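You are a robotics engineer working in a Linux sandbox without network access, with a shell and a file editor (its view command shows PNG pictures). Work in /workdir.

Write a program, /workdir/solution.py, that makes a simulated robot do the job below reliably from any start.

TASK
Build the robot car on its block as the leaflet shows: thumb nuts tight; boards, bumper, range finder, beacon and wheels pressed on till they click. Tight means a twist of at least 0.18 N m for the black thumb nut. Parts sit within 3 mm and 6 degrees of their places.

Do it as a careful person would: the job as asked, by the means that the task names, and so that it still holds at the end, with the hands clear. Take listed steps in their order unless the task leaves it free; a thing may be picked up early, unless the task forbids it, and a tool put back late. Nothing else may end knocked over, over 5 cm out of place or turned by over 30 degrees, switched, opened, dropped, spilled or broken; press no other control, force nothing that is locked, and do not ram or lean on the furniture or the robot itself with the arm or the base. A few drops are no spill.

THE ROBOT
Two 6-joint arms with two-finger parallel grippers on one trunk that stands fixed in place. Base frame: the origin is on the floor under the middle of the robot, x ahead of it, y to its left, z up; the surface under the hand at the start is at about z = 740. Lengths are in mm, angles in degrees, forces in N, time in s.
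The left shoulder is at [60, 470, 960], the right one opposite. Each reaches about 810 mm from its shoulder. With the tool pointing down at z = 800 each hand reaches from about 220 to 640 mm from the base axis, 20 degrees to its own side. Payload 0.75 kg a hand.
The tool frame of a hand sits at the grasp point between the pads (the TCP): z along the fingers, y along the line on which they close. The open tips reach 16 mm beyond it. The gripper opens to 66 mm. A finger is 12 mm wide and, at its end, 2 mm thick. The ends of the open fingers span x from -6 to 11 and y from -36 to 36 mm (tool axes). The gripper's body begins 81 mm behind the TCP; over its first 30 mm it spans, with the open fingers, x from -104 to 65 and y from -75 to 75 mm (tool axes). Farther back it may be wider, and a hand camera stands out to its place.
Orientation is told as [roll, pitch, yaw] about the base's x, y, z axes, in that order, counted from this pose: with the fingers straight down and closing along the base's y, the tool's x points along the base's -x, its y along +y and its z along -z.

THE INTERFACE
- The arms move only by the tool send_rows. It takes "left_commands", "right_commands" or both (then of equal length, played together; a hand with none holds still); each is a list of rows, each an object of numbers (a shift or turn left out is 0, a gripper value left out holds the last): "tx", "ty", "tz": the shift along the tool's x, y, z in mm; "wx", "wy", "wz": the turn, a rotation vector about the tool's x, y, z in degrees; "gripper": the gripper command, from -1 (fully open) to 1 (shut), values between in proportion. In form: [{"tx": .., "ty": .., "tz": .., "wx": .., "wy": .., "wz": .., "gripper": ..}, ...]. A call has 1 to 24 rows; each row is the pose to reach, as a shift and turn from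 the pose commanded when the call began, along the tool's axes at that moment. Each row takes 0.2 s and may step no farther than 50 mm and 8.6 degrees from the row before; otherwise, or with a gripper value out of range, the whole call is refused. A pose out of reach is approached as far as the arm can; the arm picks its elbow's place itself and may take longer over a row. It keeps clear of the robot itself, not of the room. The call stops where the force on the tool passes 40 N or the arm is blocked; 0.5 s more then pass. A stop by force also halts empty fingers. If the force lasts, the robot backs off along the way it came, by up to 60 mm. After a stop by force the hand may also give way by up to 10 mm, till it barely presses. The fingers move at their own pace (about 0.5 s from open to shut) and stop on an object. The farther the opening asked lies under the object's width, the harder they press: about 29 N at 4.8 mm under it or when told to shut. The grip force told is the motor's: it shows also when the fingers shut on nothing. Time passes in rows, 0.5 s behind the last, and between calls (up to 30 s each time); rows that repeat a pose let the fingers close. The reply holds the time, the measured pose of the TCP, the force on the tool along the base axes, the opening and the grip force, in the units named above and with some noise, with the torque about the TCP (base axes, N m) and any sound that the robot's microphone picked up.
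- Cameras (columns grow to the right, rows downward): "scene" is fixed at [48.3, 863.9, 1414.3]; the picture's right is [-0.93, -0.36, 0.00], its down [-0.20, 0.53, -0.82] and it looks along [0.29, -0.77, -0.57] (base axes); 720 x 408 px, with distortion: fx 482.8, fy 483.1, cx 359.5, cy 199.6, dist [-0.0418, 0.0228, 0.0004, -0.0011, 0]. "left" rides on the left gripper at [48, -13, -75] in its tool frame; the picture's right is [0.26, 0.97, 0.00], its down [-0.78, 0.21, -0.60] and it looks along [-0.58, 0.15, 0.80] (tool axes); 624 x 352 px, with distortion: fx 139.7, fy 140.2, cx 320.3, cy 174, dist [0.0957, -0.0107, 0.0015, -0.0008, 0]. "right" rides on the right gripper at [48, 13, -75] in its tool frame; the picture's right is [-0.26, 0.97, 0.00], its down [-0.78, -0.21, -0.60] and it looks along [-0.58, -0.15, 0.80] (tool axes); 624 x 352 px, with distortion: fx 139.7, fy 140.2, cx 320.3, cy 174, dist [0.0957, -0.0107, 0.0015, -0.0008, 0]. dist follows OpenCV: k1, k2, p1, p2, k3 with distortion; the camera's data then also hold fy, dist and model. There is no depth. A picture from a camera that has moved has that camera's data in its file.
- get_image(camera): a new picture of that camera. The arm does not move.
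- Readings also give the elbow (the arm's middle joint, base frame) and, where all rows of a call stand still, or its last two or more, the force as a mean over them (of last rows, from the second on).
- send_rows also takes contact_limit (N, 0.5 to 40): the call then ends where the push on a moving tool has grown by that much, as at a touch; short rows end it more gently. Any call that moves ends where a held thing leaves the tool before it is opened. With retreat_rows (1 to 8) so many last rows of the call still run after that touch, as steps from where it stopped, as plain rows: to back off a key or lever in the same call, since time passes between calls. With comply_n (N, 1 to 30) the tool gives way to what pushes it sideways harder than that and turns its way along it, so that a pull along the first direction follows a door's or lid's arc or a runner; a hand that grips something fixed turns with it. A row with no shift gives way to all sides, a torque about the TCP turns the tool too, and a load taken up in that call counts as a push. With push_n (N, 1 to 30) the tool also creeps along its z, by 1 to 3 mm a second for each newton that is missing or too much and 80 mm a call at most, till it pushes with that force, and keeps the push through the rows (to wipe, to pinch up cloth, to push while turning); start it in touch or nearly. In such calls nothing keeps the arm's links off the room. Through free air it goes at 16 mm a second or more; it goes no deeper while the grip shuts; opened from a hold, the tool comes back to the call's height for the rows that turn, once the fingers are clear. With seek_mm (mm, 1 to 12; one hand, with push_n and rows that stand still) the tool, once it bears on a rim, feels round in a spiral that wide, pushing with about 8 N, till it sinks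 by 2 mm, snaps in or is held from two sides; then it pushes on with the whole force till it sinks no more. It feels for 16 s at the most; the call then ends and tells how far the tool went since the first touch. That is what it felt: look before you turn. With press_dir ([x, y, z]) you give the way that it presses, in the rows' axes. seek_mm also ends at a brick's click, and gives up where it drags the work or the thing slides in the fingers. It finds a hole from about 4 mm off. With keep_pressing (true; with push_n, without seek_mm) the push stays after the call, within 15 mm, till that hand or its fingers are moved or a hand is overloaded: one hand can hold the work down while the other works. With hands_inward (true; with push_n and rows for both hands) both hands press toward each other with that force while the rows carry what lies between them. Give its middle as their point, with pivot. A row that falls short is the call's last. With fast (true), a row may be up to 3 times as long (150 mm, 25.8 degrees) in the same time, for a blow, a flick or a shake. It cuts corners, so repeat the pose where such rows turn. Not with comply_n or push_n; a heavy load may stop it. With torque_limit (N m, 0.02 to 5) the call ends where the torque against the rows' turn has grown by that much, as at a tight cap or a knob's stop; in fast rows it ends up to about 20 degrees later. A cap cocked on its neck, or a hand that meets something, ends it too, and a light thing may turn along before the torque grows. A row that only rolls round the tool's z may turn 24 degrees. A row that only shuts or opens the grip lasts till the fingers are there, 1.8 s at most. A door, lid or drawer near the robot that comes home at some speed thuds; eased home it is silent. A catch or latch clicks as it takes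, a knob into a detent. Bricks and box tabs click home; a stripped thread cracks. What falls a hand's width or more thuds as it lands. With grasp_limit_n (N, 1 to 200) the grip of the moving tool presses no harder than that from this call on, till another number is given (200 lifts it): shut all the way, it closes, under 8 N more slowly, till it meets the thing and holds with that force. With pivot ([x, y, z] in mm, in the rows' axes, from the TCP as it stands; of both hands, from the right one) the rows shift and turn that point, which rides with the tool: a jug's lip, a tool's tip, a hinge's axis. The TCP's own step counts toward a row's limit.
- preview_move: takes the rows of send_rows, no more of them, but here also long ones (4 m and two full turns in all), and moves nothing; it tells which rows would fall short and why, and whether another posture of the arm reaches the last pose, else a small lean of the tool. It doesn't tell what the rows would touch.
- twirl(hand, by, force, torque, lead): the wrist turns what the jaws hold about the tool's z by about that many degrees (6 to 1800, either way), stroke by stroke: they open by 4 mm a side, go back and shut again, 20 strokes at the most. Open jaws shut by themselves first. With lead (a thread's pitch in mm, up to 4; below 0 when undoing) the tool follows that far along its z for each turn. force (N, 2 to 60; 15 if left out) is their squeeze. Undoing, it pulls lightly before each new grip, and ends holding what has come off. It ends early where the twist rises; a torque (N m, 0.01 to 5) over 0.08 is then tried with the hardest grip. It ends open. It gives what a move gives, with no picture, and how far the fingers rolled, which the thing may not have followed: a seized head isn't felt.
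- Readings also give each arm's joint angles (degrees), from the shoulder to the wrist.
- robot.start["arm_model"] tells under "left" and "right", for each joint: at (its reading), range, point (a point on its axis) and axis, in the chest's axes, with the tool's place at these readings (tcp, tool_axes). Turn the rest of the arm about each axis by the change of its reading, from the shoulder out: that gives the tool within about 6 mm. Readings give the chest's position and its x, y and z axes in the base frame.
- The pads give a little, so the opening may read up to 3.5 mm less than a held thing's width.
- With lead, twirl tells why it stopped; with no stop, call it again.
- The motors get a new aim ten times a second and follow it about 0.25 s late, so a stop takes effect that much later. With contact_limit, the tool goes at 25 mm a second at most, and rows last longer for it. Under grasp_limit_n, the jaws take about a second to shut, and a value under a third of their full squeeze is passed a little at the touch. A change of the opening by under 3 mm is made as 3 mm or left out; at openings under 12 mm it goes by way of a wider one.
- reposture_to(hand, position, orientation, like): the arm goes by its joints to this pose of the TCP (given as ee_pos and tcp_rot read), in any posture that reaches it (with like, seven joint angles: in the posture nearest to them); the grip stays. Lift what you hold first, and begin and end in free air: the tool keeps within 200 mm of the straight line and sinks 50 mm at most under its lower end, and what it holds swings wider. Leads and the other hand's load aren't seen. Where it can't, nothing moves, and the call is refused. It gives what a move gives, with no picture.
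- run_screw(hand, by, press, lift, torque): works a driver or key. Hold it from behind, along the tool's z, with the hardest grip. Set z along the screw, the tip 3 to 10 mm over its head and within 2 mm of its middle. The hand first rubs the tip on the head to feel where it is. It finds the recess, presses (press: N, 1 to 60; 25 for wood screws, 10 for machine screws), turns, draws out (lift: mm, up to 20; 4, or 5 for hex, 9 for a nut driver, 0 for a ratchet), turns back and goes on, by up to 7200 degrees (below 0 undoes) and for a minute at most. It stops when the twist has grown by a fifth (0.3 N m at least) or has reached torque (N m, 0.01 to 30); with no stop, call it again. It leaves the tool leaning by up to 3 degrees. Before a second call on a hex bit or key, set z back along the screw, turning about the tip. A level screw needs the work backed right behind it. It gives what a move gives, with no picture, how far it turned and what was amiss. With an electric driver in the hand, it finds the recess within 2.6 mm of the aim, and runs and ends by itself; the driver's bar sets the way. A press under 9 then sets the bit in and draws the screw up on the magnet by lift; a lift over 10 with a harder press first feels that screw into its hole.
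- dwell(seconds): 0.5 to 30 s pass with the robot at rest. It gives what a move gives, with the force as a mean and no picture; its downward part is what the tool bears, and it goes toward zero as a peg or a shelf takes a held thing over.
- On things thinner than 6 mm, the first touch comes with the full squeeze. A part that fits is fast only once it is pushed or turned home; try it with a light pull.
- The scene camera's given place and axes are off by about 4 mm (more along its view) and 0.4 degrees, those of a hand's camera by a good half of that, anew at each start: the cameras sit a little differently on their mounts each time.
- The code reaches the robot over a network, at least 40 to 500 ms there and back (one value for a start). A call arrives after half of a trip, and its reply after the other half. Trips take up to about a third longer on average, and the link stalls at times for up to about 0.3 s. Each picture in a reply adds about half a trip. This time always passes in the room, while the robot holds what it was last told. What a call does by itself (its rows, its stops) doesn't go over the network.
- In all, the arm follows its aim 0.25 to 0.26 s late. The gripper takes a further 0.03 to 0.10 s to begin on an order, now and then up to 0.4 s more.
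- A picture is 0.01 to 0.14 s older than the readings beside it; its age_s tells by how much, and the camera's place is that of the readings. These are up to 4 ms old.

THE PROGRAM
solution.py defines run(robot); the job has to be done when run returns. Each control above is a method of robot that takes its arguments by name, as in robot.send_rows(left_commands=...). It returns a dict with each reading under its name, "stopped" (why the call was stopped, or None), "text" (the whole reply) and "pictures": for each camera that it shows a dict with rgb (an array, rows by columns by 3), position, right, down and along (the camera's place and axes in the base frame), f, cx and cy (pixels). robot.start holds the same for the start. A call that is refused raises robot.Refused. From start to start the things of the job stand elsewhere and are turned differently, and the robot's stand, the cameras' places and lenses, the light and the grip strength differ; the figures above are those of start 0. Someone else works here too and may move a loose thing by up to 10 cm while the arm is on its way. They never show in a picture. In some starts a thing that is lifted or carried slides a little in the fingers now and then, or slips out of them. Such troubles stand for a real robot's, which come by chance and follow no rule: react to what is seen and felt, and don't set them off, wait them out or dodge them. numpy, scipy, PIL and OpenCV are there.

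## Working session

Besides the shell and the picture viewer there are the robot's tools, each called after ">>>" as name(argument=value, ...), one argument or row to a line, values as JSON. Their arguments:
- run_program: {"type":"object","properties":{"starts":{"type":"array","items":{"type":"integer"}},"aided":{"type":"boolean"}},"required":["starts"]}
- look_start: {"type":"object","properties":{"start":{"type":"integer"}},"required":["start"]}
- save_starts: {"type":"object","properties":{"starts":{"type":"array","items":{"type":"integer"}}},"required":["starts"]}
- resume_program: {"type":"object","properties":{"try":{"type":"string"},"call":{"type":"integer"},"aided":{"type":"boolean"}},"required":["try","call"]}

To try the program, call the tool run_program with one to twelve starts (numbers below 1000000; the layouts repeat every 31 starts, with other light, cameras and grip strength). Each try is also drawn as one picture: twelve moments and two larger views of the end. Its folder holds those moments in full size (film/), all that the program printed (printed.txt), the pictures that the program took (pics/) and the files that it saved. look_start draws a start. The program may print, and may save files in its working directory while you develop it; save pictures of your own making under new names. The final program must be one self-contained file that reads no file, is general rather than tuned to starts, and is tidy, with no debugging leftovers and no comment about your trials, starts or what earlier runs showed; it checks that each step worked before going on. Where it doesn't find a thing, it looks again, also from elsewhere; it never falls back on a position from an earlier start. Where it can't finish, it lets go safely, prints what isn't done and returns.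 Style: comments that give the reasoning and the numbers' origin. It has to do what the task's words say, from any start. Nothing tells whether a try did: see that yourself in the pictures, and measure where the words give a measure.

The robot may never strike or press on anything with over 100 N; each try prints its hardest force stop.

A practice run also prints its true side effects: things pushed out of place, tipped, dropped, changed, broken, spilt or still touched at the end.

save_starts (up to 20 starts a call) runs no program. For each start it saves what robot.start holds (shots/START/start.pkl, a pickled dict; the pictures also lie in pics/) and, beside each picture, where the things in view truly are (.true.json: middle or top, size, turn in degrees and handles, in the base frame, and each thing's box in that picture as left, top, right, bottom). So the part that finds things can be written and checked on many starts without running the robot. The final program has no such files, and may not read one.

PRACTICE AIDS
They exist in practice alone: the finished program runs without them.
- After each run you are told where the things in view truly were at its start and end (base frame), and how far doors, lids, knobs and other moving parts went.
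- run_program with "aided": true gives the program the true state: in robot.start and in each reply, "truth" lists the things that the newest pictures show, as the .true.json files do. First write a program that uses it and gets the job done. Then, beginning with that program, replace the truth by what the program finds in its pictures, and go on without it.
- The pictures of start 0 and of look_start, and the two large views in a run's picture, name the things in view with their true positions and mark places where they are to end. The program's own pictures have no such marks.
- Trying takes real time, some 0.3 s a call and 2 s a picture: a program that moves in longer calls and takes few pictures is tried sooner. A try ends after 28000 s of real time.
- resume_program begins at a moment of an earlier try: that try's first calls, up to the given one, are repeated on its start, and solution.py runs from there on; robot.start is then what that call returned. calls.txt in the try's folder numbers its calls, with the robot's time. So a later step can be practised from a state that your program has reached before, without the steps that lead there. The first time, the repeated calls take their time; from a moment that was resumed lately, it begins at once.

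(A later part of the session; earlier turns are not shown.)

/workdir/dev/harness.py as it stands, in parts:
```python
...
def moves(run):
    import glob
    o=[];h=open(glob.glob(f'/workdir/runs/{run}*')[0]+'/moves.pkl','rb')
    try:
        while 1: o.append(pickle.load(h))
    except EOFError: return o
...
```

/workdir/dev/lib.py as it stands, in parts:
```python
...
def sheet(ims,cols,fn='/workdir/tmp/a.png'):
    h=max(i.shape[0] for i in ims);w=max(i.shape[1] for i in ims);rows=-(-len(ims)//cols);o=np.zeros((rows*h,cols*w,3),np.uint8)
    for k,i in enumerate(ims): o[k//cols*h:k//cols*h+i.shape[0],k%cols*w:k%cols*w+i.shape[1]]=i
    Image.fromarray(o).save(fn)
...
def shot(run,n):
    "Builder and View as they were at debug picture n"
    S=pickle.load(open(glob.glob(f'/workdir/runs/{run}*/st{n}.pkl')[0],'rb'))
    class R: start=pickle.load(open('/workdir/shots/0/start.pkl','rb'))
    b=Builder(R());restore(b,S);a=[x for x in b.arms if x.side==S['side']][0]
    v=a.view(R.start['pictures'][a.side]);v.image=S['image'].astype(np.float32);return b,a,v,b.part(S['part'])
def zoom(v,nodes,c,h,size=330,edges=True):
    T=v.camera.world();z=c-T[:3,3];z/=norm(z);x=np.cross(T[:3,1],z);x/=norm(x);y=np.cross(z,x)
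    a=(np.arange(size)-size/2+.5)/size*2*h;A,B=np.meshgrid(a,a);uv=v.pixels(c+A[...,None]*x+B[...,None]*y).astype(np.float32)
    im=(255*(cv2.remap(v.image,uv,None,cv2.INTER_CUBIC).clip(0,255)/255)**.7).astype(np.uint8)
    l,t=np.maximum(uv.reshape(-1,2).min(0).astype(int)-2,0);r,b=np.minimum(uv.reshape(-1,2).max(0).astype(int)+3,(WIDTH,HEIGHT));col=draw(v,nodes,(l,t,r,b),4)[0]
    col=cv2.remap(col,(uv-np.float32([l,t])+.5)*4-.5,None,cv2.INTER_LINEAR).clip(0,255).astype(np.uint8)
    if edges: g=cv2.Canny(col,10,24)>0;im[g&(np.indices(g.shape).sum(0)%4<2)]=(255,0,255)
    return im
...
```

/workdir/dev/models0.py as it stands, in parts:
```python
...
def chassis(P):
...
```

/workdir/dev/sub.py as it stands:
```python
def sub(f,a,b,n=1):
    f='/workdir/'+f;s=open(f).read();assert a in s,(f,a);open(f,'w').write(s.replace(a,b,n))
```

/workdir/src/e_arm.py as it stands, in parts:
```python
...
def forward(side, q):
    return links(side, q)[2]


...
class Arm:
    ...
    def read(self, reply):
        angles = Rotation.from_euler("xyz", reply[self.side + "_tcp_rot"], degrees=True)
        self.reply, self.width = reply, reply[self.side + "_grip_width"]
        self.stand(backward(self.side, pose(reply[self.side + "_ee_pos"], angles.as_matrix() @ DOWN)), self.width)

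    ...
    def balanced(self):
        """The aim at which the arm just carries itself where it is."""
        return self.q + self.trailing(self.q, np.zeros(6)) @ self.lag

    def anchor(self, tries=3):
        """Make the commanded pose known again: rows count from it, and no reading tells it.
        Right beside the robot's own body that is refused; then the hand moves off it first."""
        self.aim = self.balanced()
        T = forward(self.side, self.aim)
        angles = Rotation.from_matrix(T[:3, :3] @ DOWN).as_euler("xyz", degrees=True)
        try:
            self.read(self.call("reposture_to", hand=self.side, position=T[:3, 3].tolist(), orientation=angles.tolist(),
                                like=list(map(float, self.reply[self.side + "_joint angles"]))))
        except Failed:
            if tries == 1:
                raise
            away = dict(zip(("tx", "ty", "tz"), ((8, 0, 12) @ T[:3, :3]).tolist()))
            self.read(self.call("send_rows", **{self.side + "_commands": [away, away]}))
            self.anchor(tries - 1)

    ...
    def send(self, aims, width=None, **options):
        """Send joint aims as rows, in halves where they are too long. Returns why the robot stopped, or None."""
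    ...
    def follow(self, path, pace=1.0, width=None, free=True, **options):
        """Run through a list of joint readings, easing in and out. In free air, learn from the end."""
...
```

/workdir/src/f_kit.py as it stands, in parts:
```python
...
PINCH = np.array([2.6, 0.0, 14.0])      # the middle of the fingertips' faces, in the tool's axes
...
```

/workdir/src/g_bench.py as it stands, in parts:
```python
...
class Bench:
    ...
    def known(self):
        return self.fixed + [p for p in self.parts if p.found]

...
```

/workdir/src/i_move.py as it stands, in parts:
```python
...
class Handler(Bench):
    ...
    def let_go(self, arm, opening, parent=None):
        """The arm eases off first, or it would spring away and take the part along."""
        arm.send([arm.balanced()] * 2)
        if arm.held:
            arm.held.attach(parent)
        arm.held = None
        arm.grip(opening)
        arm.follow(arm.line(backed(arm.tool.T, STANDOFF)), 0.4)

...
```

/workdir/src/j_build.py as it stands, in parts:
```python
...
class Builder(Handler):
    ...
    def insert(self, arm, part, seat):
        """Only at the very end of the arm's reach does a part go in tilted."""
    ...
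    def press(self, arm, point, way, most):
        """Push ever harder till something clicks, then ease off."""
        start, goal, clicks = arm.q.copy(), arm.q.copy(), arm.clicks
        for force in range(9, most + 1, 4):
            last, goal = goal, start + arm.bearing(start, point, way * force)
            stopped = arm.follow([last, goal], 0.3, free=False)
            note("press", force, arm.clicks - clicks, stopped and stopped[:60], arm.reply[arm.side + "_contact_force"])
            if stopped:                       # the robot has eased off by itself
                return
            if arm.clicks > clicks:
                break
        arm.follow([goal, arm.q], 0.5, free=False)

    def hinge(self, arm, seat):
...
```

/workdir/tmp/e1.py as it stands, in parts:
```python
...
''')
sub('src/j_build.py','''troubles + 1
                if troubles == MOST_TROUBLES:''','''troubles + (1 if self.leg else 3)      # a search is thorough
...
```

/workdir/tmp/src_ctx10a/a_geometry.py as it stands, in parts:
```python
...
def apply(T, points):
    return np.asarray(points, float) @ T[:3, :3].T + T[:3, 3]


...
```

```bash
cd /workdir; cat src/h_plan.py
```

```text
# ----------------------------------------------------------------------------------------------
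# Planning: which hand takes a part how, and where it is set down if one grip can't do it all.
# ----------------------------------------------------------------------------------------------

def finger_points(s):
    """Points on a finger: rings round the wedge, close together at its tip, and some on the rest."""
    wedge, *rest = finger_model(s)
    tip, waist = wedge.corners[[0, 1, 3, 2]], wedge.corners[[4, 5, 7, 6]]
    rings = [tip + (waist - tip) * share for share in (0, 0.05, 0.1, 0.17, 0.25, 0.35, 0.47, 0.6, 0.8, 1)]
    return np.vstack([ring + (np.roll(ring, 1, 0) - ring) * share for ring in rings for share in (0, 1 / 3, 2 / 3)]
                     + [surface(rest, 60)[0]] + [solid.corners for solid in rest])


# The rail, the hand camera, the housing opposite it and the wrist, within the span that the task tells.
BODY = [box((-25, 25), (-75, 75), (-111, -81), DARK), box((25, 66), (-30, 30), (-111, -70), DARK),
        box((-104, -25), (-35, 35), (-135, -90), DARK), box((-35, 35), (-35, 35), (-240, -111), DARK)]
FINGER_POINTS = [finger_points(s) for s in SIDES]
BODY_POINTS = np.vstack([surface(BODY, 200)[0]] + [solid.corners for solid in BODY])
STEEPEST = 62.0         # degrees from upright; beyond it the rail meets the table
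RELEASE = 5.0           # mm that the jaws open to let go
LIFT, HOVER = 22.0, 14.0    # mm that a part is lifted off the table, and held over its entry
NUT_PLAY = 6.0          # mm that the jaws open to go back round a nut
LEG_RISK = 3.0          # each grip and set-down is a risk of its own, as much as a very awkward posture
STANDOFF = 45.0         # mm from which the hand looks at a thing and comes in


def hand_points(opening):
    """The hand's outside, and the room each point needs: more, the farther it is from the tips."""
    points = np.vstack([p + Y * s * opening / 2 for s, p in zip(SIDES, FINGER_POINTS)] + [BODY_POINTS])
    return points, np.minimum(0.06 * (16 - points[:, 2]), 7)


OUTLINE, OUTLINE_MARGINS = (points[ConvexHull(hand_points(30)[0]).vertices] for points in hand_points(30))


def clearance(obstacles, points, margins=0.0, enough=15.0):
    """The least room between these points and the obstacles, beyond the margins."""
    margins, least = np.broadcast_to(margins, len(points)), enough
    for node in obstacles:
        p = apply(inverse(node.world()), points)
        near = np.maximum(node.low - p, p - node.high).max(1) - margins < least
        if near.any():
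            least = min(least, (distance(node.solids, p[near]) - margins[near]).min())
    return least


def backed(T, by):
    return T @ flat(0, 0, -by)


def strain(arm, tools, rise):
    """How awkward it is for an arm to take these poses and to rise from them; inf if it can't.
    Near the stretched arm a millimetre takes degrees of the shoulder, which has the most friction."""
    raised = tools.copy()
    raised[..., 2, 3] += rise
    q = arm.joints(np.array([tools, raised]))
    lean = np.degrees(np.arccos(np.clip(-tools[..., 2, 2], -1, 1)))
    room = np.minimum(q - LOWEST, HIGHEST - q).min((0, -1))
    cost = ((lean / 45) ** 2 + (q[0, ..., 5] / 250) ** 2 + 5 / (np.abs(room) + 1)
            + 4 * np.exp((LOWEST[2] - q[..., 2].min(0)) / 12))
    return np.where((lean < STEEPEST) & (room > 1.2), cost, np.inf)


class Leg:
    """One hand carries a part, held by a grip, from one pose to another; the last leg ends in its seat."""

    def __init__(self, part, arm, grip, start, end, last, cost):
        self.part, self.arm, self.grip = part, arm, grip
        self.start, self.end, self.last, self.cost = start, end, last, cost


def efforts(arms, tools, rise):
    """The strain of these poses for one arm, then for the other; inf where the hand meets the table."""
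    cost = np.full((len(arms), len(tools)), np.inf)
    possible = np.nonzero(tools[:, 2, 2] < 0)[0]
    lowest = (tools[possible, 2, :3] @ OUTLINE.T - OUTLINE_MARGINS).min(1) + tools[possible, 2, 3]
    possible = possible[lowest > TABLE_TOP]
    cost[:, possible] = [strain(arm, tools[possible], rise) for arm in arms]
    return cost.ravel()


def sweep(grip, seated):
    """The points that the hand passes on its way in or out, in the part's frame, and the room they need."""
    points, margins = hand_points(min(grip.opening, grip.width + RELEASE) if seated else grip.opening)
    tools = [backed(grip.shut if seated else grip.T, by) for by in (0, 20, STANDOFF)]
    return np.vstack([apply(tool, points) for tool in tools]), np.tile(margins, len(tools))


def grazing(part, grip, seated):
    """The cost of the hand's lack of room at the part itself."""
    room = clearance([part], apply(part.world(), sweep(grip, seated)[0]), 0.0, 4.0)
    return max(1.5 - room, 0) if room > 0.3 else np.inf


def crowding(part, T, grip, seated, obstacles):
    """The cost of the hand's lack of room among other things, at a pose of the part."""
    swept, margins = sweep(grip, seated)
    aside = part.out * (1, 1, 0) * RELEASE * seated              # a wheel clicks before it is quite home
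    room = clearance(obstacles, apply(T, swept) + aside, margins, 4.0)
    return 0.25 * (4 - room) if room > 0.3 else np.inf


def cheapest(arms, part, grips, stops, goals, obstacles):
    """The first leg of the cheapest chain of up to four from where the part is, by way of stops, to
    one of the goals; with no goals, to any stop.

    cost holds a row for each pose of the part and a column for each hand and grip. Room for the
    hand is dear to work out, so it is only added where the cheapest chain passes.
    """
    starts = part.twins(part.world())
    poses = np.array(starts + stops + goals)
    kind = np.repeat([0, 1, 2], [len(starts), len(stops), len(goals)])
    meets, holds = np.array([grip.T for grip in grips]), np.array([grip.shut for grip in grips])
    cost = np.array([efforts(arms, T @ holds, part.entry + HOVER) if k == 2 else efforts(arms, T @ meets, LIFT)
                     for T, k in zip(poses, kind)])
    cost += np.tile([grip.cost for grip in grips], len(arms))
    turned_over = poses[:, 2, :3] @ poses[0, 2, :3] < 0.99
    cost[np.ix_(turned_over, np.tile([grip.rough for grip in grips], len(arms)))] = np.inf
    cost[np.ix_(kind == 2, np.tile([grip.fetch for grip in grips], len(arms)))] = np.inf
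    columns = np.nonzero(np.isfinite(cost).sum(0) > 1)[0]
    cost, checked = cost[:, columns], set()
    while len(columns):
        total, trail, best = np.where(kind == 0, 0.0, np.inf), [], (np.inf, 0, 0)
        for depth in range(4 if stops and goals else 1):
            rows = np.nonzero(total + LEG_RISK < best[0])[0]
            if not len(rows):
                break
            taken = total[rows, None] + cost[rows]
            left = taken.min(0) + cost + LEG_RISK
            trail.append((rows[taken.argmin(0)], left.argmin(1)))
            total = left.min(1)
            finished = np.where(kind == kind[-1], total, np.inf)
            best = min(best, (finished.min(), depth, finished.argmin()))
            total[kind != 1] = np.inf
        if not np.isfinite(best[0]) or kind[-1] == 0:
            break
        chain, end = [], best[2]
        for came_from, held_by in trail[best[1]::-1]:
            chain.append((came_from[held_by[end]], held_by[end], end))
            end = chain[-1][0]
        fresh = {(row, column) for a, column, b in chain for row in (a, b)} - checked
        for row, column in fresh or [chain[-1][:2]]:
            arm, grip = arms[columns[column] // len(grips)], grips[columns[column] % len(grips)]
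            if not fresh:
                return Leg(part, arm, grip, poses[row], poses[chain[-1][2]], kind[chain[-1][2]] == 2, best[0])
            seated = kind[row] == 2
            if (grip, seated) not in checked:
                cost[np.ix_((kind == 2) == seated, columns % len(grips) == columns[column] % len(grips))] += (
                    grazing(part, grip, seated))
            cost[row, column] += crowding(part, poses[row], grip, seated, obstacles)
            checked.add((grip, seated))
            if arm.over_platform(arm.joints(poses[row] @ grip.T), np.vstack([OUTLINE, OUTLINE - Z * STANDOFF])) < 3:
                cost[row, column] = np.inf
        checked |= fresh
    return None


def askew(part):
    """The level grips, turned about the vertical: with them the tool can lean toward a far part that
    lies across its way."""
    up, grips = part.world()[2, :3], []
    for grip, yaw in itertools.product(part.grips, (15, -15, 30, -30, 45, -45)):
        width = (grip.width + 10 * np.sin(np.radians(abs(yaw)))) / np.cos(np.radians(yaw))      # a tip is 10 wide
        if abs(grip.T[:3, 1] @ up) < 0.05 and grip.T[:3, 2] @ up < -0.4 and width < FULLY_OPEN - 3:
            pinch = pose(apply(grip.T, PINCH))
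            grips.append(Grip(pinch @ pose(R=turn(up * yaw)) @ inverse(pinch) @ grip.T, width, 12,
                              grip.cost + 3 + abs(yaw) / 10, rough=True))
    return grips


def free_poses(part, rests, obstacles):
    """Poses on the table with room round the part and its grip near both arms: for each of these
    rests and each yaw the best three."""
    free = np.uint8(relief(obstacles) == 0)
    free[:TABLE_AREA[0][0] - MAP_CORNER[0]] = 0
    room = cv2.distanceTransform(free, cv2.DIST_L2, 3)
    places, poses = lattice((230, 470), (-210, 210), 10), []
    for R in rests:
        for yaw in range(0, 360, 15):
            T = part.resting(turn(Z * yaw) @ R)
            T = shifted(T, -apply(T @ part.grips[0].T, PINCH) * (1, 1, 0))
            least = room[on_map(places[:, None] + apply(T, np.vstack([part.skin[0], part.corners[::3]])))].min(1)
            worth = np.where(least > 8, np.minimum(least, 40) - 0.15 * np.linalg.norm(places - (310, 0, 0), axis=1), -np.inf)
            for _ in range(3):
                if np.isfinite(worth.max()):
                    poses.append(shifted(T, places[worth.argmax()]))
                    worth[np.linalg.norm(places - places[worth.argmax()], axis=1) < 50] = -np.inf
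    return poses


def plan(arms, part, goals, obstacles):
    """The next leg of a part's way to one of the goals, or None."""
    leg = cheapest(arms, part, part.grips, [], goals, obstacles) if goals else None
    if leg is not None and leg.cost < 3 * LEG_RISK + 0.5:        # two legs cost that much at best
        return leg
    # It is set down as it lies now, or upright; only if that doesn't do, on any face.
    now = part.nearest_rest()[0]
    for choice in ([now] + [np.eye(3)] * int(now[2, 2] < 0.7 and part.axis[2]), [now] + part.rests):
        if leg := cheapest(arms, part, part.grips + askew(part), free_poses(part, choice, obstacles), goals, obstacles):
            break
    return leg


def stroke(arms, nut, seat, obstacles):
    """The hand, the grip and the yaws with which a nut on its stud can be turned farthest at a time.

    A hand that has to lean to reach the nut swings round it on a cone.
    """
    yaws, best = np.arange(0, -720, -4), (0, None)
    turns = np.array([seat @ flat(0, 0, 0, yaw) for yaw in yaws])
    points, margins = hand_points(nut.grips[0].width + NUT_PLAY)
    for grip in sorted((g for g in nut.grips if g.T[2, 2] < -0.5 and g.T[1, 1] > 0 and not g.fetch), key=lambda g: g.T[2, 2]):
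        tools = turns @ grip.T
        for arm in arms:
            good = strain(arm, tools, nut.thread + 6) < 3.2
            if min(good.sum() * 2, 300) <= best[0]:
                continue
            room = [ok and clearance(obstacles, apply(T, points), margins, 1.0) >= 1
                    for ok, T in zip(good[:90], tools)]
            good &= np.tile(room, 2)
            joined = good[1:] & good[:-1] & (np.abs(np.diff(arm.joints(tools), axis=0)).max(1) < 15)
            ends = np.nonzero(np.diff(np.r_[0, joined, 0]))[0].reshape(-1, 2)
            for first, last in ends:
                spare = max(last - first - 75, 0) // 2
                run = yaws[first + spare:last + 1 - spare]
                best = max(best, (min(run[0] - run[-1], 300), (arm, grip, run)), key=lambda b: b[0])
    return best[1]
```

```bash
cd /workdir && cat > tmp/t9.py <<'E'
exec(open('dev/lib.py').read())
import sys
for run in sys.argv[1:]:
    M=moves(run);d=glob.glob(f'runs/{run}*')[0]
    log=open(d+'/log.txt').read().split('####')[1:]
    snaps=[int(l.split()[0]) for l in log if any(x.startswith('heard') and 'snap' in x for x in l.splitlines())]
    for n in snaps:
        k=[i for i,m in enumerate(M) if m['n']>=n][0]
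        m=M[k];z=lambda q:apply(forward(m['side'],q),PINCH)
        ref=z(m['q'])
        print(run,m['held'],n,' | '.join(f"{(z(x['q'])-ref).round(1)} aim{(z(x['aims'][-1])-z(x['q']))[2]:.0f}" for x in M[k-1:k+4]))
E
python tmp/t9.py 052_start15 052_start13 049_start12 049_start6 2>&1 | cut -c1-220
```

```text
052_start15 bumper 217 [0.2 0.3 0.9] aim-21 | [0. 0. 0.] aim-27 | [-0.6 -0.3  0.8] aim22 | [-0.5 -0.5  0.7] aim13 | [-1.4 -0.4  0.7] aim13
052_start15 driver board 238 [ 0.2 -0.3  0.8] aim-10 | [0. 0. 0.] aim-15 | [ 0.1 -1.6  4.7] aim23 | [ 0.1 -1.8  4.8] aim17 | [ 0.4 -2.3  4.4] aim17
052_start13 bumper 190 [ 0.1 -0.5  0.9] aim-23 | [0. 0. 0.] aim-31 | [-0.1 -1.   0.4] aim30 | [ 0.  -0.4 -0.2] aim19 | [-0.6  0.4 -0.8] aim19
052_start13 driver board 230 [-0.1  0.2  1. ] aim-11 | [0. 0. 0.] aim-17 | [1.2 0.9 3.7] aim26 | [1.1 0.6 4.2] aim17 | [1.4 1.2 5.2] aim16
052_start13 controller board 820 [-0.1  0.4  2.2] aim25 | [0. 0. 0.] aim-14 | [0.6 0.4 2.3] aim31 | [ 0.2 -0.   2.7] aim19 | [1.2 1.2 6.4] aim15
052_start13 breadboard 875 [0.5 0.9 1.9] aim0 | [0. 0. 0.] aim-14 | [-0.5 -0.   0.4] aim28 | [-0.5  0.   0.4] aim16 | [ 1.3 -1.3  0.7] aim16
052_start13 beacon 1000 [ 0.5 -1.6  1.1] aim3 | [0. 0. 0.] aim-20 | [0.5 0.1 0.4] aim32 | [0.5 0.1 0.5] aim19 | [0.6 0.  0.7] aim19
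052_start13 range finder 1073 [0.9 1.1 1.2] aim-1 | [0. 0. 0.] aim-20 | [0.2 0.1 0.5] aim23 | [ 0.1 -0.   0.4] aim13 | [ 0.1 -0.   0.4] aim13
052_start13 left wheel 1154 [ 0.8  5.1 -0.7] aim12 | [0. 0. 0.] aim36 | [-0.5  1.2  1.1] aim30 | [-0.6  1.4  0.8] aim22 | [-0.4  1.6  0.8] aim22
052_start13 right wheel 1360 [ 0.4 -4.5 -1.3] aim35 | [0. 0. 0.] aim36 | [0. 0. 0.] aim19 | [-0.4  0.4 -0.3] aim19 | [-22.2  -1.1  37.2] aim26
049_start12 bumper 168 [ 0.5 -0.7  1.2] aim-15 | [0. 0. 0.] aim-23 | [-0.3 -0.5  0.5] aim30 | [-0.  -1.2  0.6] aim18 | [ 0.6 -0.7  0.4] aim18
049_start12 driver board 338 [ 0.8 -0.2  1.1] aim8 | [0. 0. 0.] aim-24 | [ 0.6 -0.8  3.4] aim32 | [ 0.4 -0.3  3.2] aim21 | [0.4 0.5 3.6] aim20
049_start12 controller board 749 [0.5 1.  1.5] aim5 | [0. 0. 0.] aim-15 | [-0.2  0.2  0.5] aim30 | [-0.2  0.2  0.5] aim19 | [0.5 0.2 0.6] aim19
049_start12 breadboard 792 [1.  1.1 1.7] aim3 | [0. 0. 0.] aim-13 | [0.  0.1 0.5] aim27 | [0.1 0.3 0.3] aim17 | [ 1.  -1.2  0.8] aim16
049_start12 beacon 872 [ 0.7 -0.2  1.3] aim-23 | [0. 0. 0.] aim-34 | [ 0.  -0.1  0.4] aim32 | [0.1 0.1 0.4] aim19 | [-0.   0.5 -0. ] aim19
049_start12 range finder 930 [0.1 0.3 0.8] aim-15 | [0. 0. 0.] aim-20 | [ 0.2 -0.4  1.7] aim25 | [ 0.2 -0.5  1.4] aim16 | [ 0.3 -0.3  1.4] aim16
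049_start12 left wheel 964 [-1.3  2.6 -1.8] aim14 | [0. 0. 0.] aim43 | [ 0.8  1.  -0.3] aim6 | [ 0.7  1.  -0.2] aim22 | [0.5 0.9 0.1] aim21
049_start12 right wheel 987 [-0.2 -3.8 -0.6] aim10 | [0. 0. 0.] aim35 | [-0.3 -1.6 -0.2] aim6 | [-0.1 -1.7 -0.1] aim19 | [ 1.7 -2.9  0.1] aim18
049_start6 bumper 249 [ 0.4 -0.6  1.2] aim-14 | [0. 0. 0.] aim-21 | [-0.3 -0.4  0.4] aim25 | [-0.5 -0.3  0.2] aim15 | [-0.9 -0.7  0.2] aim15
049_start6 driver board 271 [0.4 0.1 1. ] aim-12 | [0. 0. 0.] aim-19 | [-0.1  0.1  0.4] aim27 | [-0.2  0.1  0.5] aim17 | [-0.5 -0.1  0.3] aim17
049_start6 controller board 782 [ 1.2 -1.3  1.9] aim3 | [0. 0. 0.] aim-30 | [-1.2 -0.6  1.4] aim31 | [-1.2 -0.3  0.6] aim19 | [-1.1 -0.4  0.6] aim19
049_start6 breadboard 823 [ 0.6 -1.5  1.9] aim3 | [0. 0. 0.] aim-15 | [-0.1 -0.4  1.3] aim29 | [-0.5 -0.2  1. ] aim19 | [0.3 0.9 0.4] aim19
049_start6 beacon 869 [0.1 2.7 1.5] aim7 | [0. 0. 0.] aim-21 | [-0.3 -0.2  0.2] aim32 | [-0.2 -0.3  0.2] aim19 | [-0.4 -0.2 -0. ] aim19
049_start6 range finder 922 [ 0.3 -0.1  0.9] aim-18 | [0. 0. 0.] aim-24 | [-0.2 -0.1  0.3] aim27 | [-0.3  0.1  0.2] aim16 | [-0.4  0.   0.1] aim16
049_start6 left wheel 948 [-0.2  1.4 -1.3] aim12 | [0. 0. 0.] aim40 | [-0.1 -0.  -0. ] aim20 | [-0.1  0.1 -0. ] aim20 | [-30.2   6.2  33.9] aim26
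049_start6 right wheel 971 [ 1.5 -4.6 -1.8] aim13 | [0. 0. 0.] aim41 | [ 0.  -0.   0.1] aim22 | [ 0.2 -0.3  0.1] aim22 | [-31.9  -9.4  29.3] aim31
```

```bash
cd /workdir && sed -n '/^def chassis_model/,/^def leaflet_model/p' src/b_models.py | sed 's/P(\([-0-9.]*\))/\1/g'; ls runs/052_start15 | grep -v -E "^(st|ov|cp|gl)"; ls runs/052_start15/film | head -20
```

```text
def chassis_model():
    end, narrow, wide, under = 113, 40, 54.9, (-2.3, 0)
    neck, hip, rump, corner = -45, 92, 104, 5.9
    solids = [prism(mirrored([(-end, narrow - corner), (corner - end, narrow), (end - corner, narrow),
                              (end, narrow - corner)]), under, BLUE),
              prism(mirrored([(-56.9, narrow), (neck, wide), (hip, wide), (rump, narrow)]), under, BLUE)]
    solids += bay(-110, -94, 20.9, 5.5, (0, 5.1))         # bumper
    solids += bay(-63.5, -18.5, 22.4, 7.5, (0, 5.6))  # driver board
    solids += bay(-11.6, 21.5, 29.9, 8.5, (0, 9))       # cell pack
    nose, tail, inner, outer, high = 24.2, 91, 31.9, 51.9, (0, 7.8)
    rails, slot, pitch, lane = ((44, 51.9), (71, 89)), -28.5, 20, 45.5
    for s in SIDES:                                                  # motor bays and slots
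        solids += [box(xs, (s * inner, s * outer), high, BLACK) for xs in ((nose - 2, nose), (tail, tail + 2))]
        solids += [box(xs, (s * a, s * b), high, BLACK) for xs in rails
                   for a, b in ((inner - 2, inner), (outer, outer + 2))]
        solids += [box((slot + k * pitch - 5.5, slot + k * pitch + 5.5), (s * (lane - 1.5), s * (lane + 1.5)),
                       (0, 0.05), (120, 135, 145)) for k in range(3)]
    return solids


def stud_model():
    """Only the threaded ends can be seen well: the polished shanks mirror the chassis."""
    radius, ends = 3.1, (44, 57)
    return [rod((s * 75, 0), radius, ends, LIGHT) for s in SIDES]


def block_model():
    floor, top, half, side, end, inner, outer = -43.7, -36.6, 51.8, 44.6, 127.3, 87, 116.6
    return [box((-end, end), (-half, half), (floor, top), WOOD)] + [
        box((s * inner, s * outer), (-side, side), (top, -3), WOOD) for s in SIDES]


def deck_model():
    top = 4.6
    solids = [prism(rounded((-114.5, 114.5), (-43, 43), 6.1), (0, top), LIGHT)]
    high = (top, 9.7)
    solids += bay(-111.6, -93.5, 15, 5.5, high)          # range finder
    solids += bay(-58.6, -12.8, 38.9, 8.5, high)           # breadboard
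    solids += bay(-3.9, 58.6, 39.8, 8.6, high)               # controller board
    front, rear, side, tall = 91.8, 111, 14.1, (top, 22.7)   # battery pocket
    solids += [box(xs, (-side - 2, side + 2), tall, BLACK) for xs in ((front - 2, front), (rear, rear + 2))]
    solids += [box((front, rear), (s * side, s * (side + 2)), tall, BLACK) for s in SIDES]
    solids += [box((front, rear), (-side, side), (top, top + 0.05), (70, 70, 70))]      # its floor is in the shade
    centre = (-74.6, -30)                                      # beacon ring
    inner, outer = circle(centre, 6.6, 10), circle(centre, 8.9, 10)
    solids += [prism([inner[k - 1], inner[k], outer[k - 1], outer[k]], high, BLACK) for k in range(10)]
    paint, y, barb, head, shaft = (top, top + 0.05), 28.4, -74.1, 9, 3.1
    solids += [prism([(-82.9, y), (barb, y - head), (barb, y + head)], paint, (215, 45, 40)),
               box((barb, -67.1), (y - shaft, y + shaft), paint, (215, 45, 40))]
    return solids + [rod((s * 75, 0), 3.5, paint, (95, 90, 85)) for s in SIDES]


def stand_model():
    """The wooden H that the deck comes on, in the deck's frame."""
    return [box(xs, (-half, half), (-20, 0), WOOD) for xs, half in (((-74, -58), 25.5), ((-58, 45), 10), ((45, 61), 25.5))]


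def motor_model(s):
    """s is the side of the car that it goes on; the long end of its shaft points there."""
    half, neck, can, cap, flats, strap = 9.1, -4.6, -15.4, -25.6, 8.5, 9.2

    def barrel(xs, radius, colour):
        return prism(np.clip(circle((0, 11), radius), (-flats, 0), (flats, 23)), xs, colour, 0)

    low, high, r = 7.8, 14.1, 9.5
    return [prism(rounded((neck, 32.3), (0, 21.6), 2.5), (-half, half), YELLOW, 1),
            barrel((can, neck), 10.3, YELLOW), barrel((cap, can), r, STEEL), barrel((-30.6, cap), r, DARK),
            box((-32.2, can), (-strap, strap), (low, high), (165, 165, 160)),
            rod((20.9, 11), 2.7, (s * -14, s * 21.6), WHITE, 1, 10)]


def clamp_model():
    half, under, top, block_end = 11.2, 5, 10, 31
    tab, inner, outer = 5.9, 16.1, 39.9
    return [prism(rounded((-half, half), (-51, 51), 6.2), (under, top), GREY),
            box((-half, half), (-block_end, block_end), (0, under), GREY),
            rod((0, 0), 3.5, (top, top + 0.05), DARK)] + [
        box((-tab, tab), (s * inner, s * outer), (top, 18), (162, 162, 164)) for s in SIDES]


def cells_model():
    half, end, inside, apart, radius, top = 14.8, 28.9, 24.5, 8, 7.3, 29.6
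    return ([box((-half, half), (s * inside, s * end), (0, top), DARK) for s in SIDES]
            + [rod((s * apart, z), radius, (-inside, inside), CREAM, 1, 12) for z in (7.5, 22.4) for s in SIDES]
            + [box((-1.5, 1.5), (-inside, inside), (0, 27.6), DARK)]
            + [box((-half, half), (-inside, inside), zs, DARK) for zs in ((0, 2), (12.1, 19))])


def driver_model():
    half, top, high, blue, sink, caps = 21.6, 5.9, 15.7, (62, 98, 165), 11, 14.7
    sides, inner, outer, ring, radius = (1.6, 12.1), 13.1, 20.3, 18.5, 4.1
    tips, spine, peak, paint = -21.2, -10.9, 29.5, (top, top + 0.05)
    fins = [((tips, spine), (y - 0.55, y + 0.55)) for y in np.linspace(-sink, sink, 6)] + [((spine, -7.3), (-sink, sink))]
    diodes, near, far = (-13.9, 1), 14.9, 18.7
    return ([box((-half, half), (-half, half), (0, top - 1.5), (200, 190, 175)),
             box((-half, half), (-half, half), (top - 1.5, top), (140, 44, 44)),
             box((14, 20.7), (-14.5, 1.4), (top, high), blue)]
            + [box(xs, ys, zs, colour) for xs, ys in fins
               for zs, colour in (((top, peak - 0.05), (50, 42, 42)), ((peak - 0.05, peak), (105, 100, 95)))]
            + [rod(centre, radius, zs, colour, sides=10) for centre in ((3.5, -6.2), (9.4, 6.6))
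               for zs, colour in (((top, caps - 0.05), (85, 50, 50)), ((caps - 0.05, caps), (205, 203, 195)))]
            + [box(sides, (s * inner, s * outer), (top, high), blue) for s in SIDES]
            + [box(diodes, (s * near, s * far), paint, (70, 42, 42)) for s in SIDES]
            + [rod((a * ring, b * ring), 2.6, paint, (150, 140, 130), sides=8) for a in SIDES for b in SIDES])


def bumper_model():
    half, under, end, strip = 6.7, 6.6, 49.9, 48.5
    return [prism(rounded((-half, half), (-end, end), 2), (under, 19.8), ORANGE),
            box((-10.8, -half), (-strip, strip), (7.6, 18.7), BLACK),
            box((-7, 7), (-20, 20), (0, under), ORANGE)]


def spacer_model(length):
    return [rod((0, 0), 7.8, (0, length), BRASS), rod((0, 0), 3.4, (-0.05, length + 0.05), (70, 55, 25))]


def nut_model():
    under, top = 5.2, 14.9
    return [rod((0, 0), 12.7, (under, top), BLACK, sides=20), rod((0, 0), 7, (0, under), BLACK),
            rod((0, 0), 3, (-0.05, top + 0.05), (15, 15, 15))]


def controller_model():
    half, end, tray, top, header = 30.3, 38.9, 8, 9.6, 17.7
    x, y, r = 11.4, 7.6, 7
    return [box((-half, half), (-end, end), (0, tray), WHITE),
            box((-27, 27.1), (-35.9, 36), (tray, top), GREEN),
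            box((-25.7, -23), (-15.7, 32.2), (top, header), DARK),
            box((23.4, 26), (-6, 32), (top, header), DARK),
            box((-18.9, -7), (-40, -23.9), (top, 20.4), LIGHT),
            box((10.2, 20.7), (-36, -27.1), (top, 19.2), DARK),
            box((0.2, 9.8), (23.6, 34), (top, 12), STEEL),
            rod((14.3, -11), 3.2, (top, 15), WHITE, sides=10),
            rod((13.1, -18.4), 3.2, (top, 15), WHITE, sides=10),
            box((-3.7, 0), (-25, -14.1), (top, 13), STEEL),
            prism([(x - r, y), (x + r, y), (x, y - r), (x, y + r)], (top, top + 1.5), (70, 70, 72))]


def breadboard_model():
    half, end, top, field, outer, hole_x, hole_y = 22, 38, 9.9, 29.1, 19.3, 16, 33.3
    paint, nub, nubs = (top, top + 0.05), 20.3, (0, 7)
    return ([box((-half, half), (-end, end), (0, top), WHITE),
             box((-2, 2), (-end - 1.5, -end), nubs, WHITE),
             box((-outer, outer), (-field, field), paint, (200, 200, 195)),
             box((-1.2, 1.2), (-field, field), (top, top + 0.1), (120, 120, 116))]
            + [box((-half - 1.5, -half), (s * nub - 2, s * nub + 2), nubs, WHITE) for s in SIDES]
            + [rod((a * hole_x, b * hole_y), 2.3, paint, (110, 108, 102), sides=8) for a in SIDES for b in SIDES])


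def battery_model():
    half, end, top = 8.5, 13, 46.1
    return [prism(rounded((-half, half), (-end, end), 2), (0, top), PURPLE),
            box((1.2 - half, half - 1.2), (1.2 - end, end - 1.2), (top, top + 0.05), BLACK)] + [
        rod((0, s * 6.4), 3.3, (top, top + 2), STEEL, sides=8) for s in SIDES]


def finder_model():
    foot, sole, back, board, half, plate = 13.8, 6.3, 9.5, 3.5, 22.2, 11.9
    eye, level, radius, mesh, front = 9.6, 18.6, 7.3, 5.5, -8.9
    return [box((back - 16, back), (-foot, foot), (0, sole), WHITE),
            box((board + 1.6, back), (-plate, plate), (sole, 23.2), WHITE),
            box((board, board + 1.6), (-half, half), (8.8, 26.9), (130, 48, 46))] + [
        solid for s in SIDES for solid in (rod((s * eye, level), radius, (front, board), (175, 175, 172), 0, 12),
                                           rod((s * eye, level), mesh, (front - 0.05, front), BLACK, 0, 12))]


def beacon_model():
    plug, base, radius, top = 4.8, 13.4, 8.1, 31.6
    return [rod((0, 0), 5.9, (0, plug), BLACK), rod((0, 0), 8.9, (plug, base), BLACK),
            turned([(radius, base), (radius, top - 7), (0.85 * radius, top - 3.3), (0.5 * radius, top - 0.8),
                    (0.1, top)], AMBER)]


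def wheel_model():
    """About its axle."""
    half, shoulder, tread, wall, rim = 12.7, 10, 32.5, 29.7, 25.7
    return [turned([(wall, -half), (tread, -shoulder), (tread, shoulder), (wall, half)], (50, 49, 49), 1, 24),
            rod((0, 0), rim, (-half - 0.05, half + 0.05), RIM, 1, 24)]


def leaflet_model():
calls.txt
film
film.png
log.txt
moves.pkl
notes.txt
pics
printed.txt
solution.py
00_0s.png
01_38s.png
02_79s.png
03_142s.png
04_206s.png
05_299s.png
06_415s.png
07_575s.png
08_800s.png
09_938s.png
10_1098s.png
11_1254s.png
```

```bash
cd /workdir && python - <<'E'
exec(open('dev/lib.py').read())
ims=[]
for n in (257,265):
    b,a,v,p=shot('052_start15',n)
    for c in ((-100,0,-5),(0,-50,-10)):
        ims.append(zoom(v,b.known(),apply(b.chassis.T,c),60,400,False))
sheet(ims,2)
E
ls runs/052_start15/pics | tail -30 | tr '\n' ' '
```

```text
530_right.json 530_right.png 532_right.json 532_right.png 537_left.json 537_left.png 539_left.json 539_left.png 541_left.json 541_left.png 543_left.json 543_left.png 545_left.json 545_left.png 547_left.json 547_left.png 549_left.json 549_left.png 551_left.json 551_left.png 556_right.json 556_right.png 560_right.json 560_right.png 562_right.json 562_right.png 564_right.json 564_right.png 566_right.json 566_right.png 
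```

View /workdir/tmp/a.png

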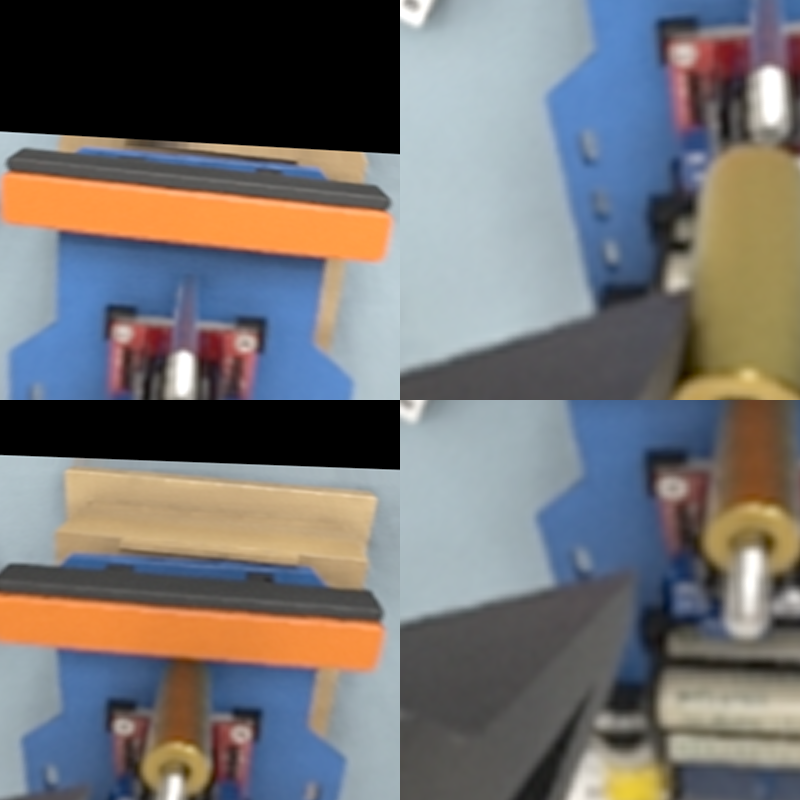

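```bash
cd /workdir && cat dev/sub.py && python - <<'E'
import sys;sys.path.insert(0,'dev')
from sub import sub
sub('src/j_build.py','''        arm.follow([goal, arm.q], 0.5, free=False)
''','''        arm.relax()
''')
sub('src/i_move.py','''        arm.send([arm.balanced()] * 2)
''','''        arm.relax()
''')
sub('src/e_arm.py','''    def anchor(self, tries=3):''','''    def relax(self):
        """Stop pushing, without moving: the joints' friction holds the arm on either side of this aim."""
        self.send([self.balanced()] * 2)

    def anchor(self, tries=3):''')
E
python dev/build.py tmp/full.py
```

```text
def sub(f,a,b,n=1):
    f='/workdir/'+f;s=open(f).read();assert a in s,(f,a);open(f,'w').write(s.replace(a,b,n))
2582 lines
```

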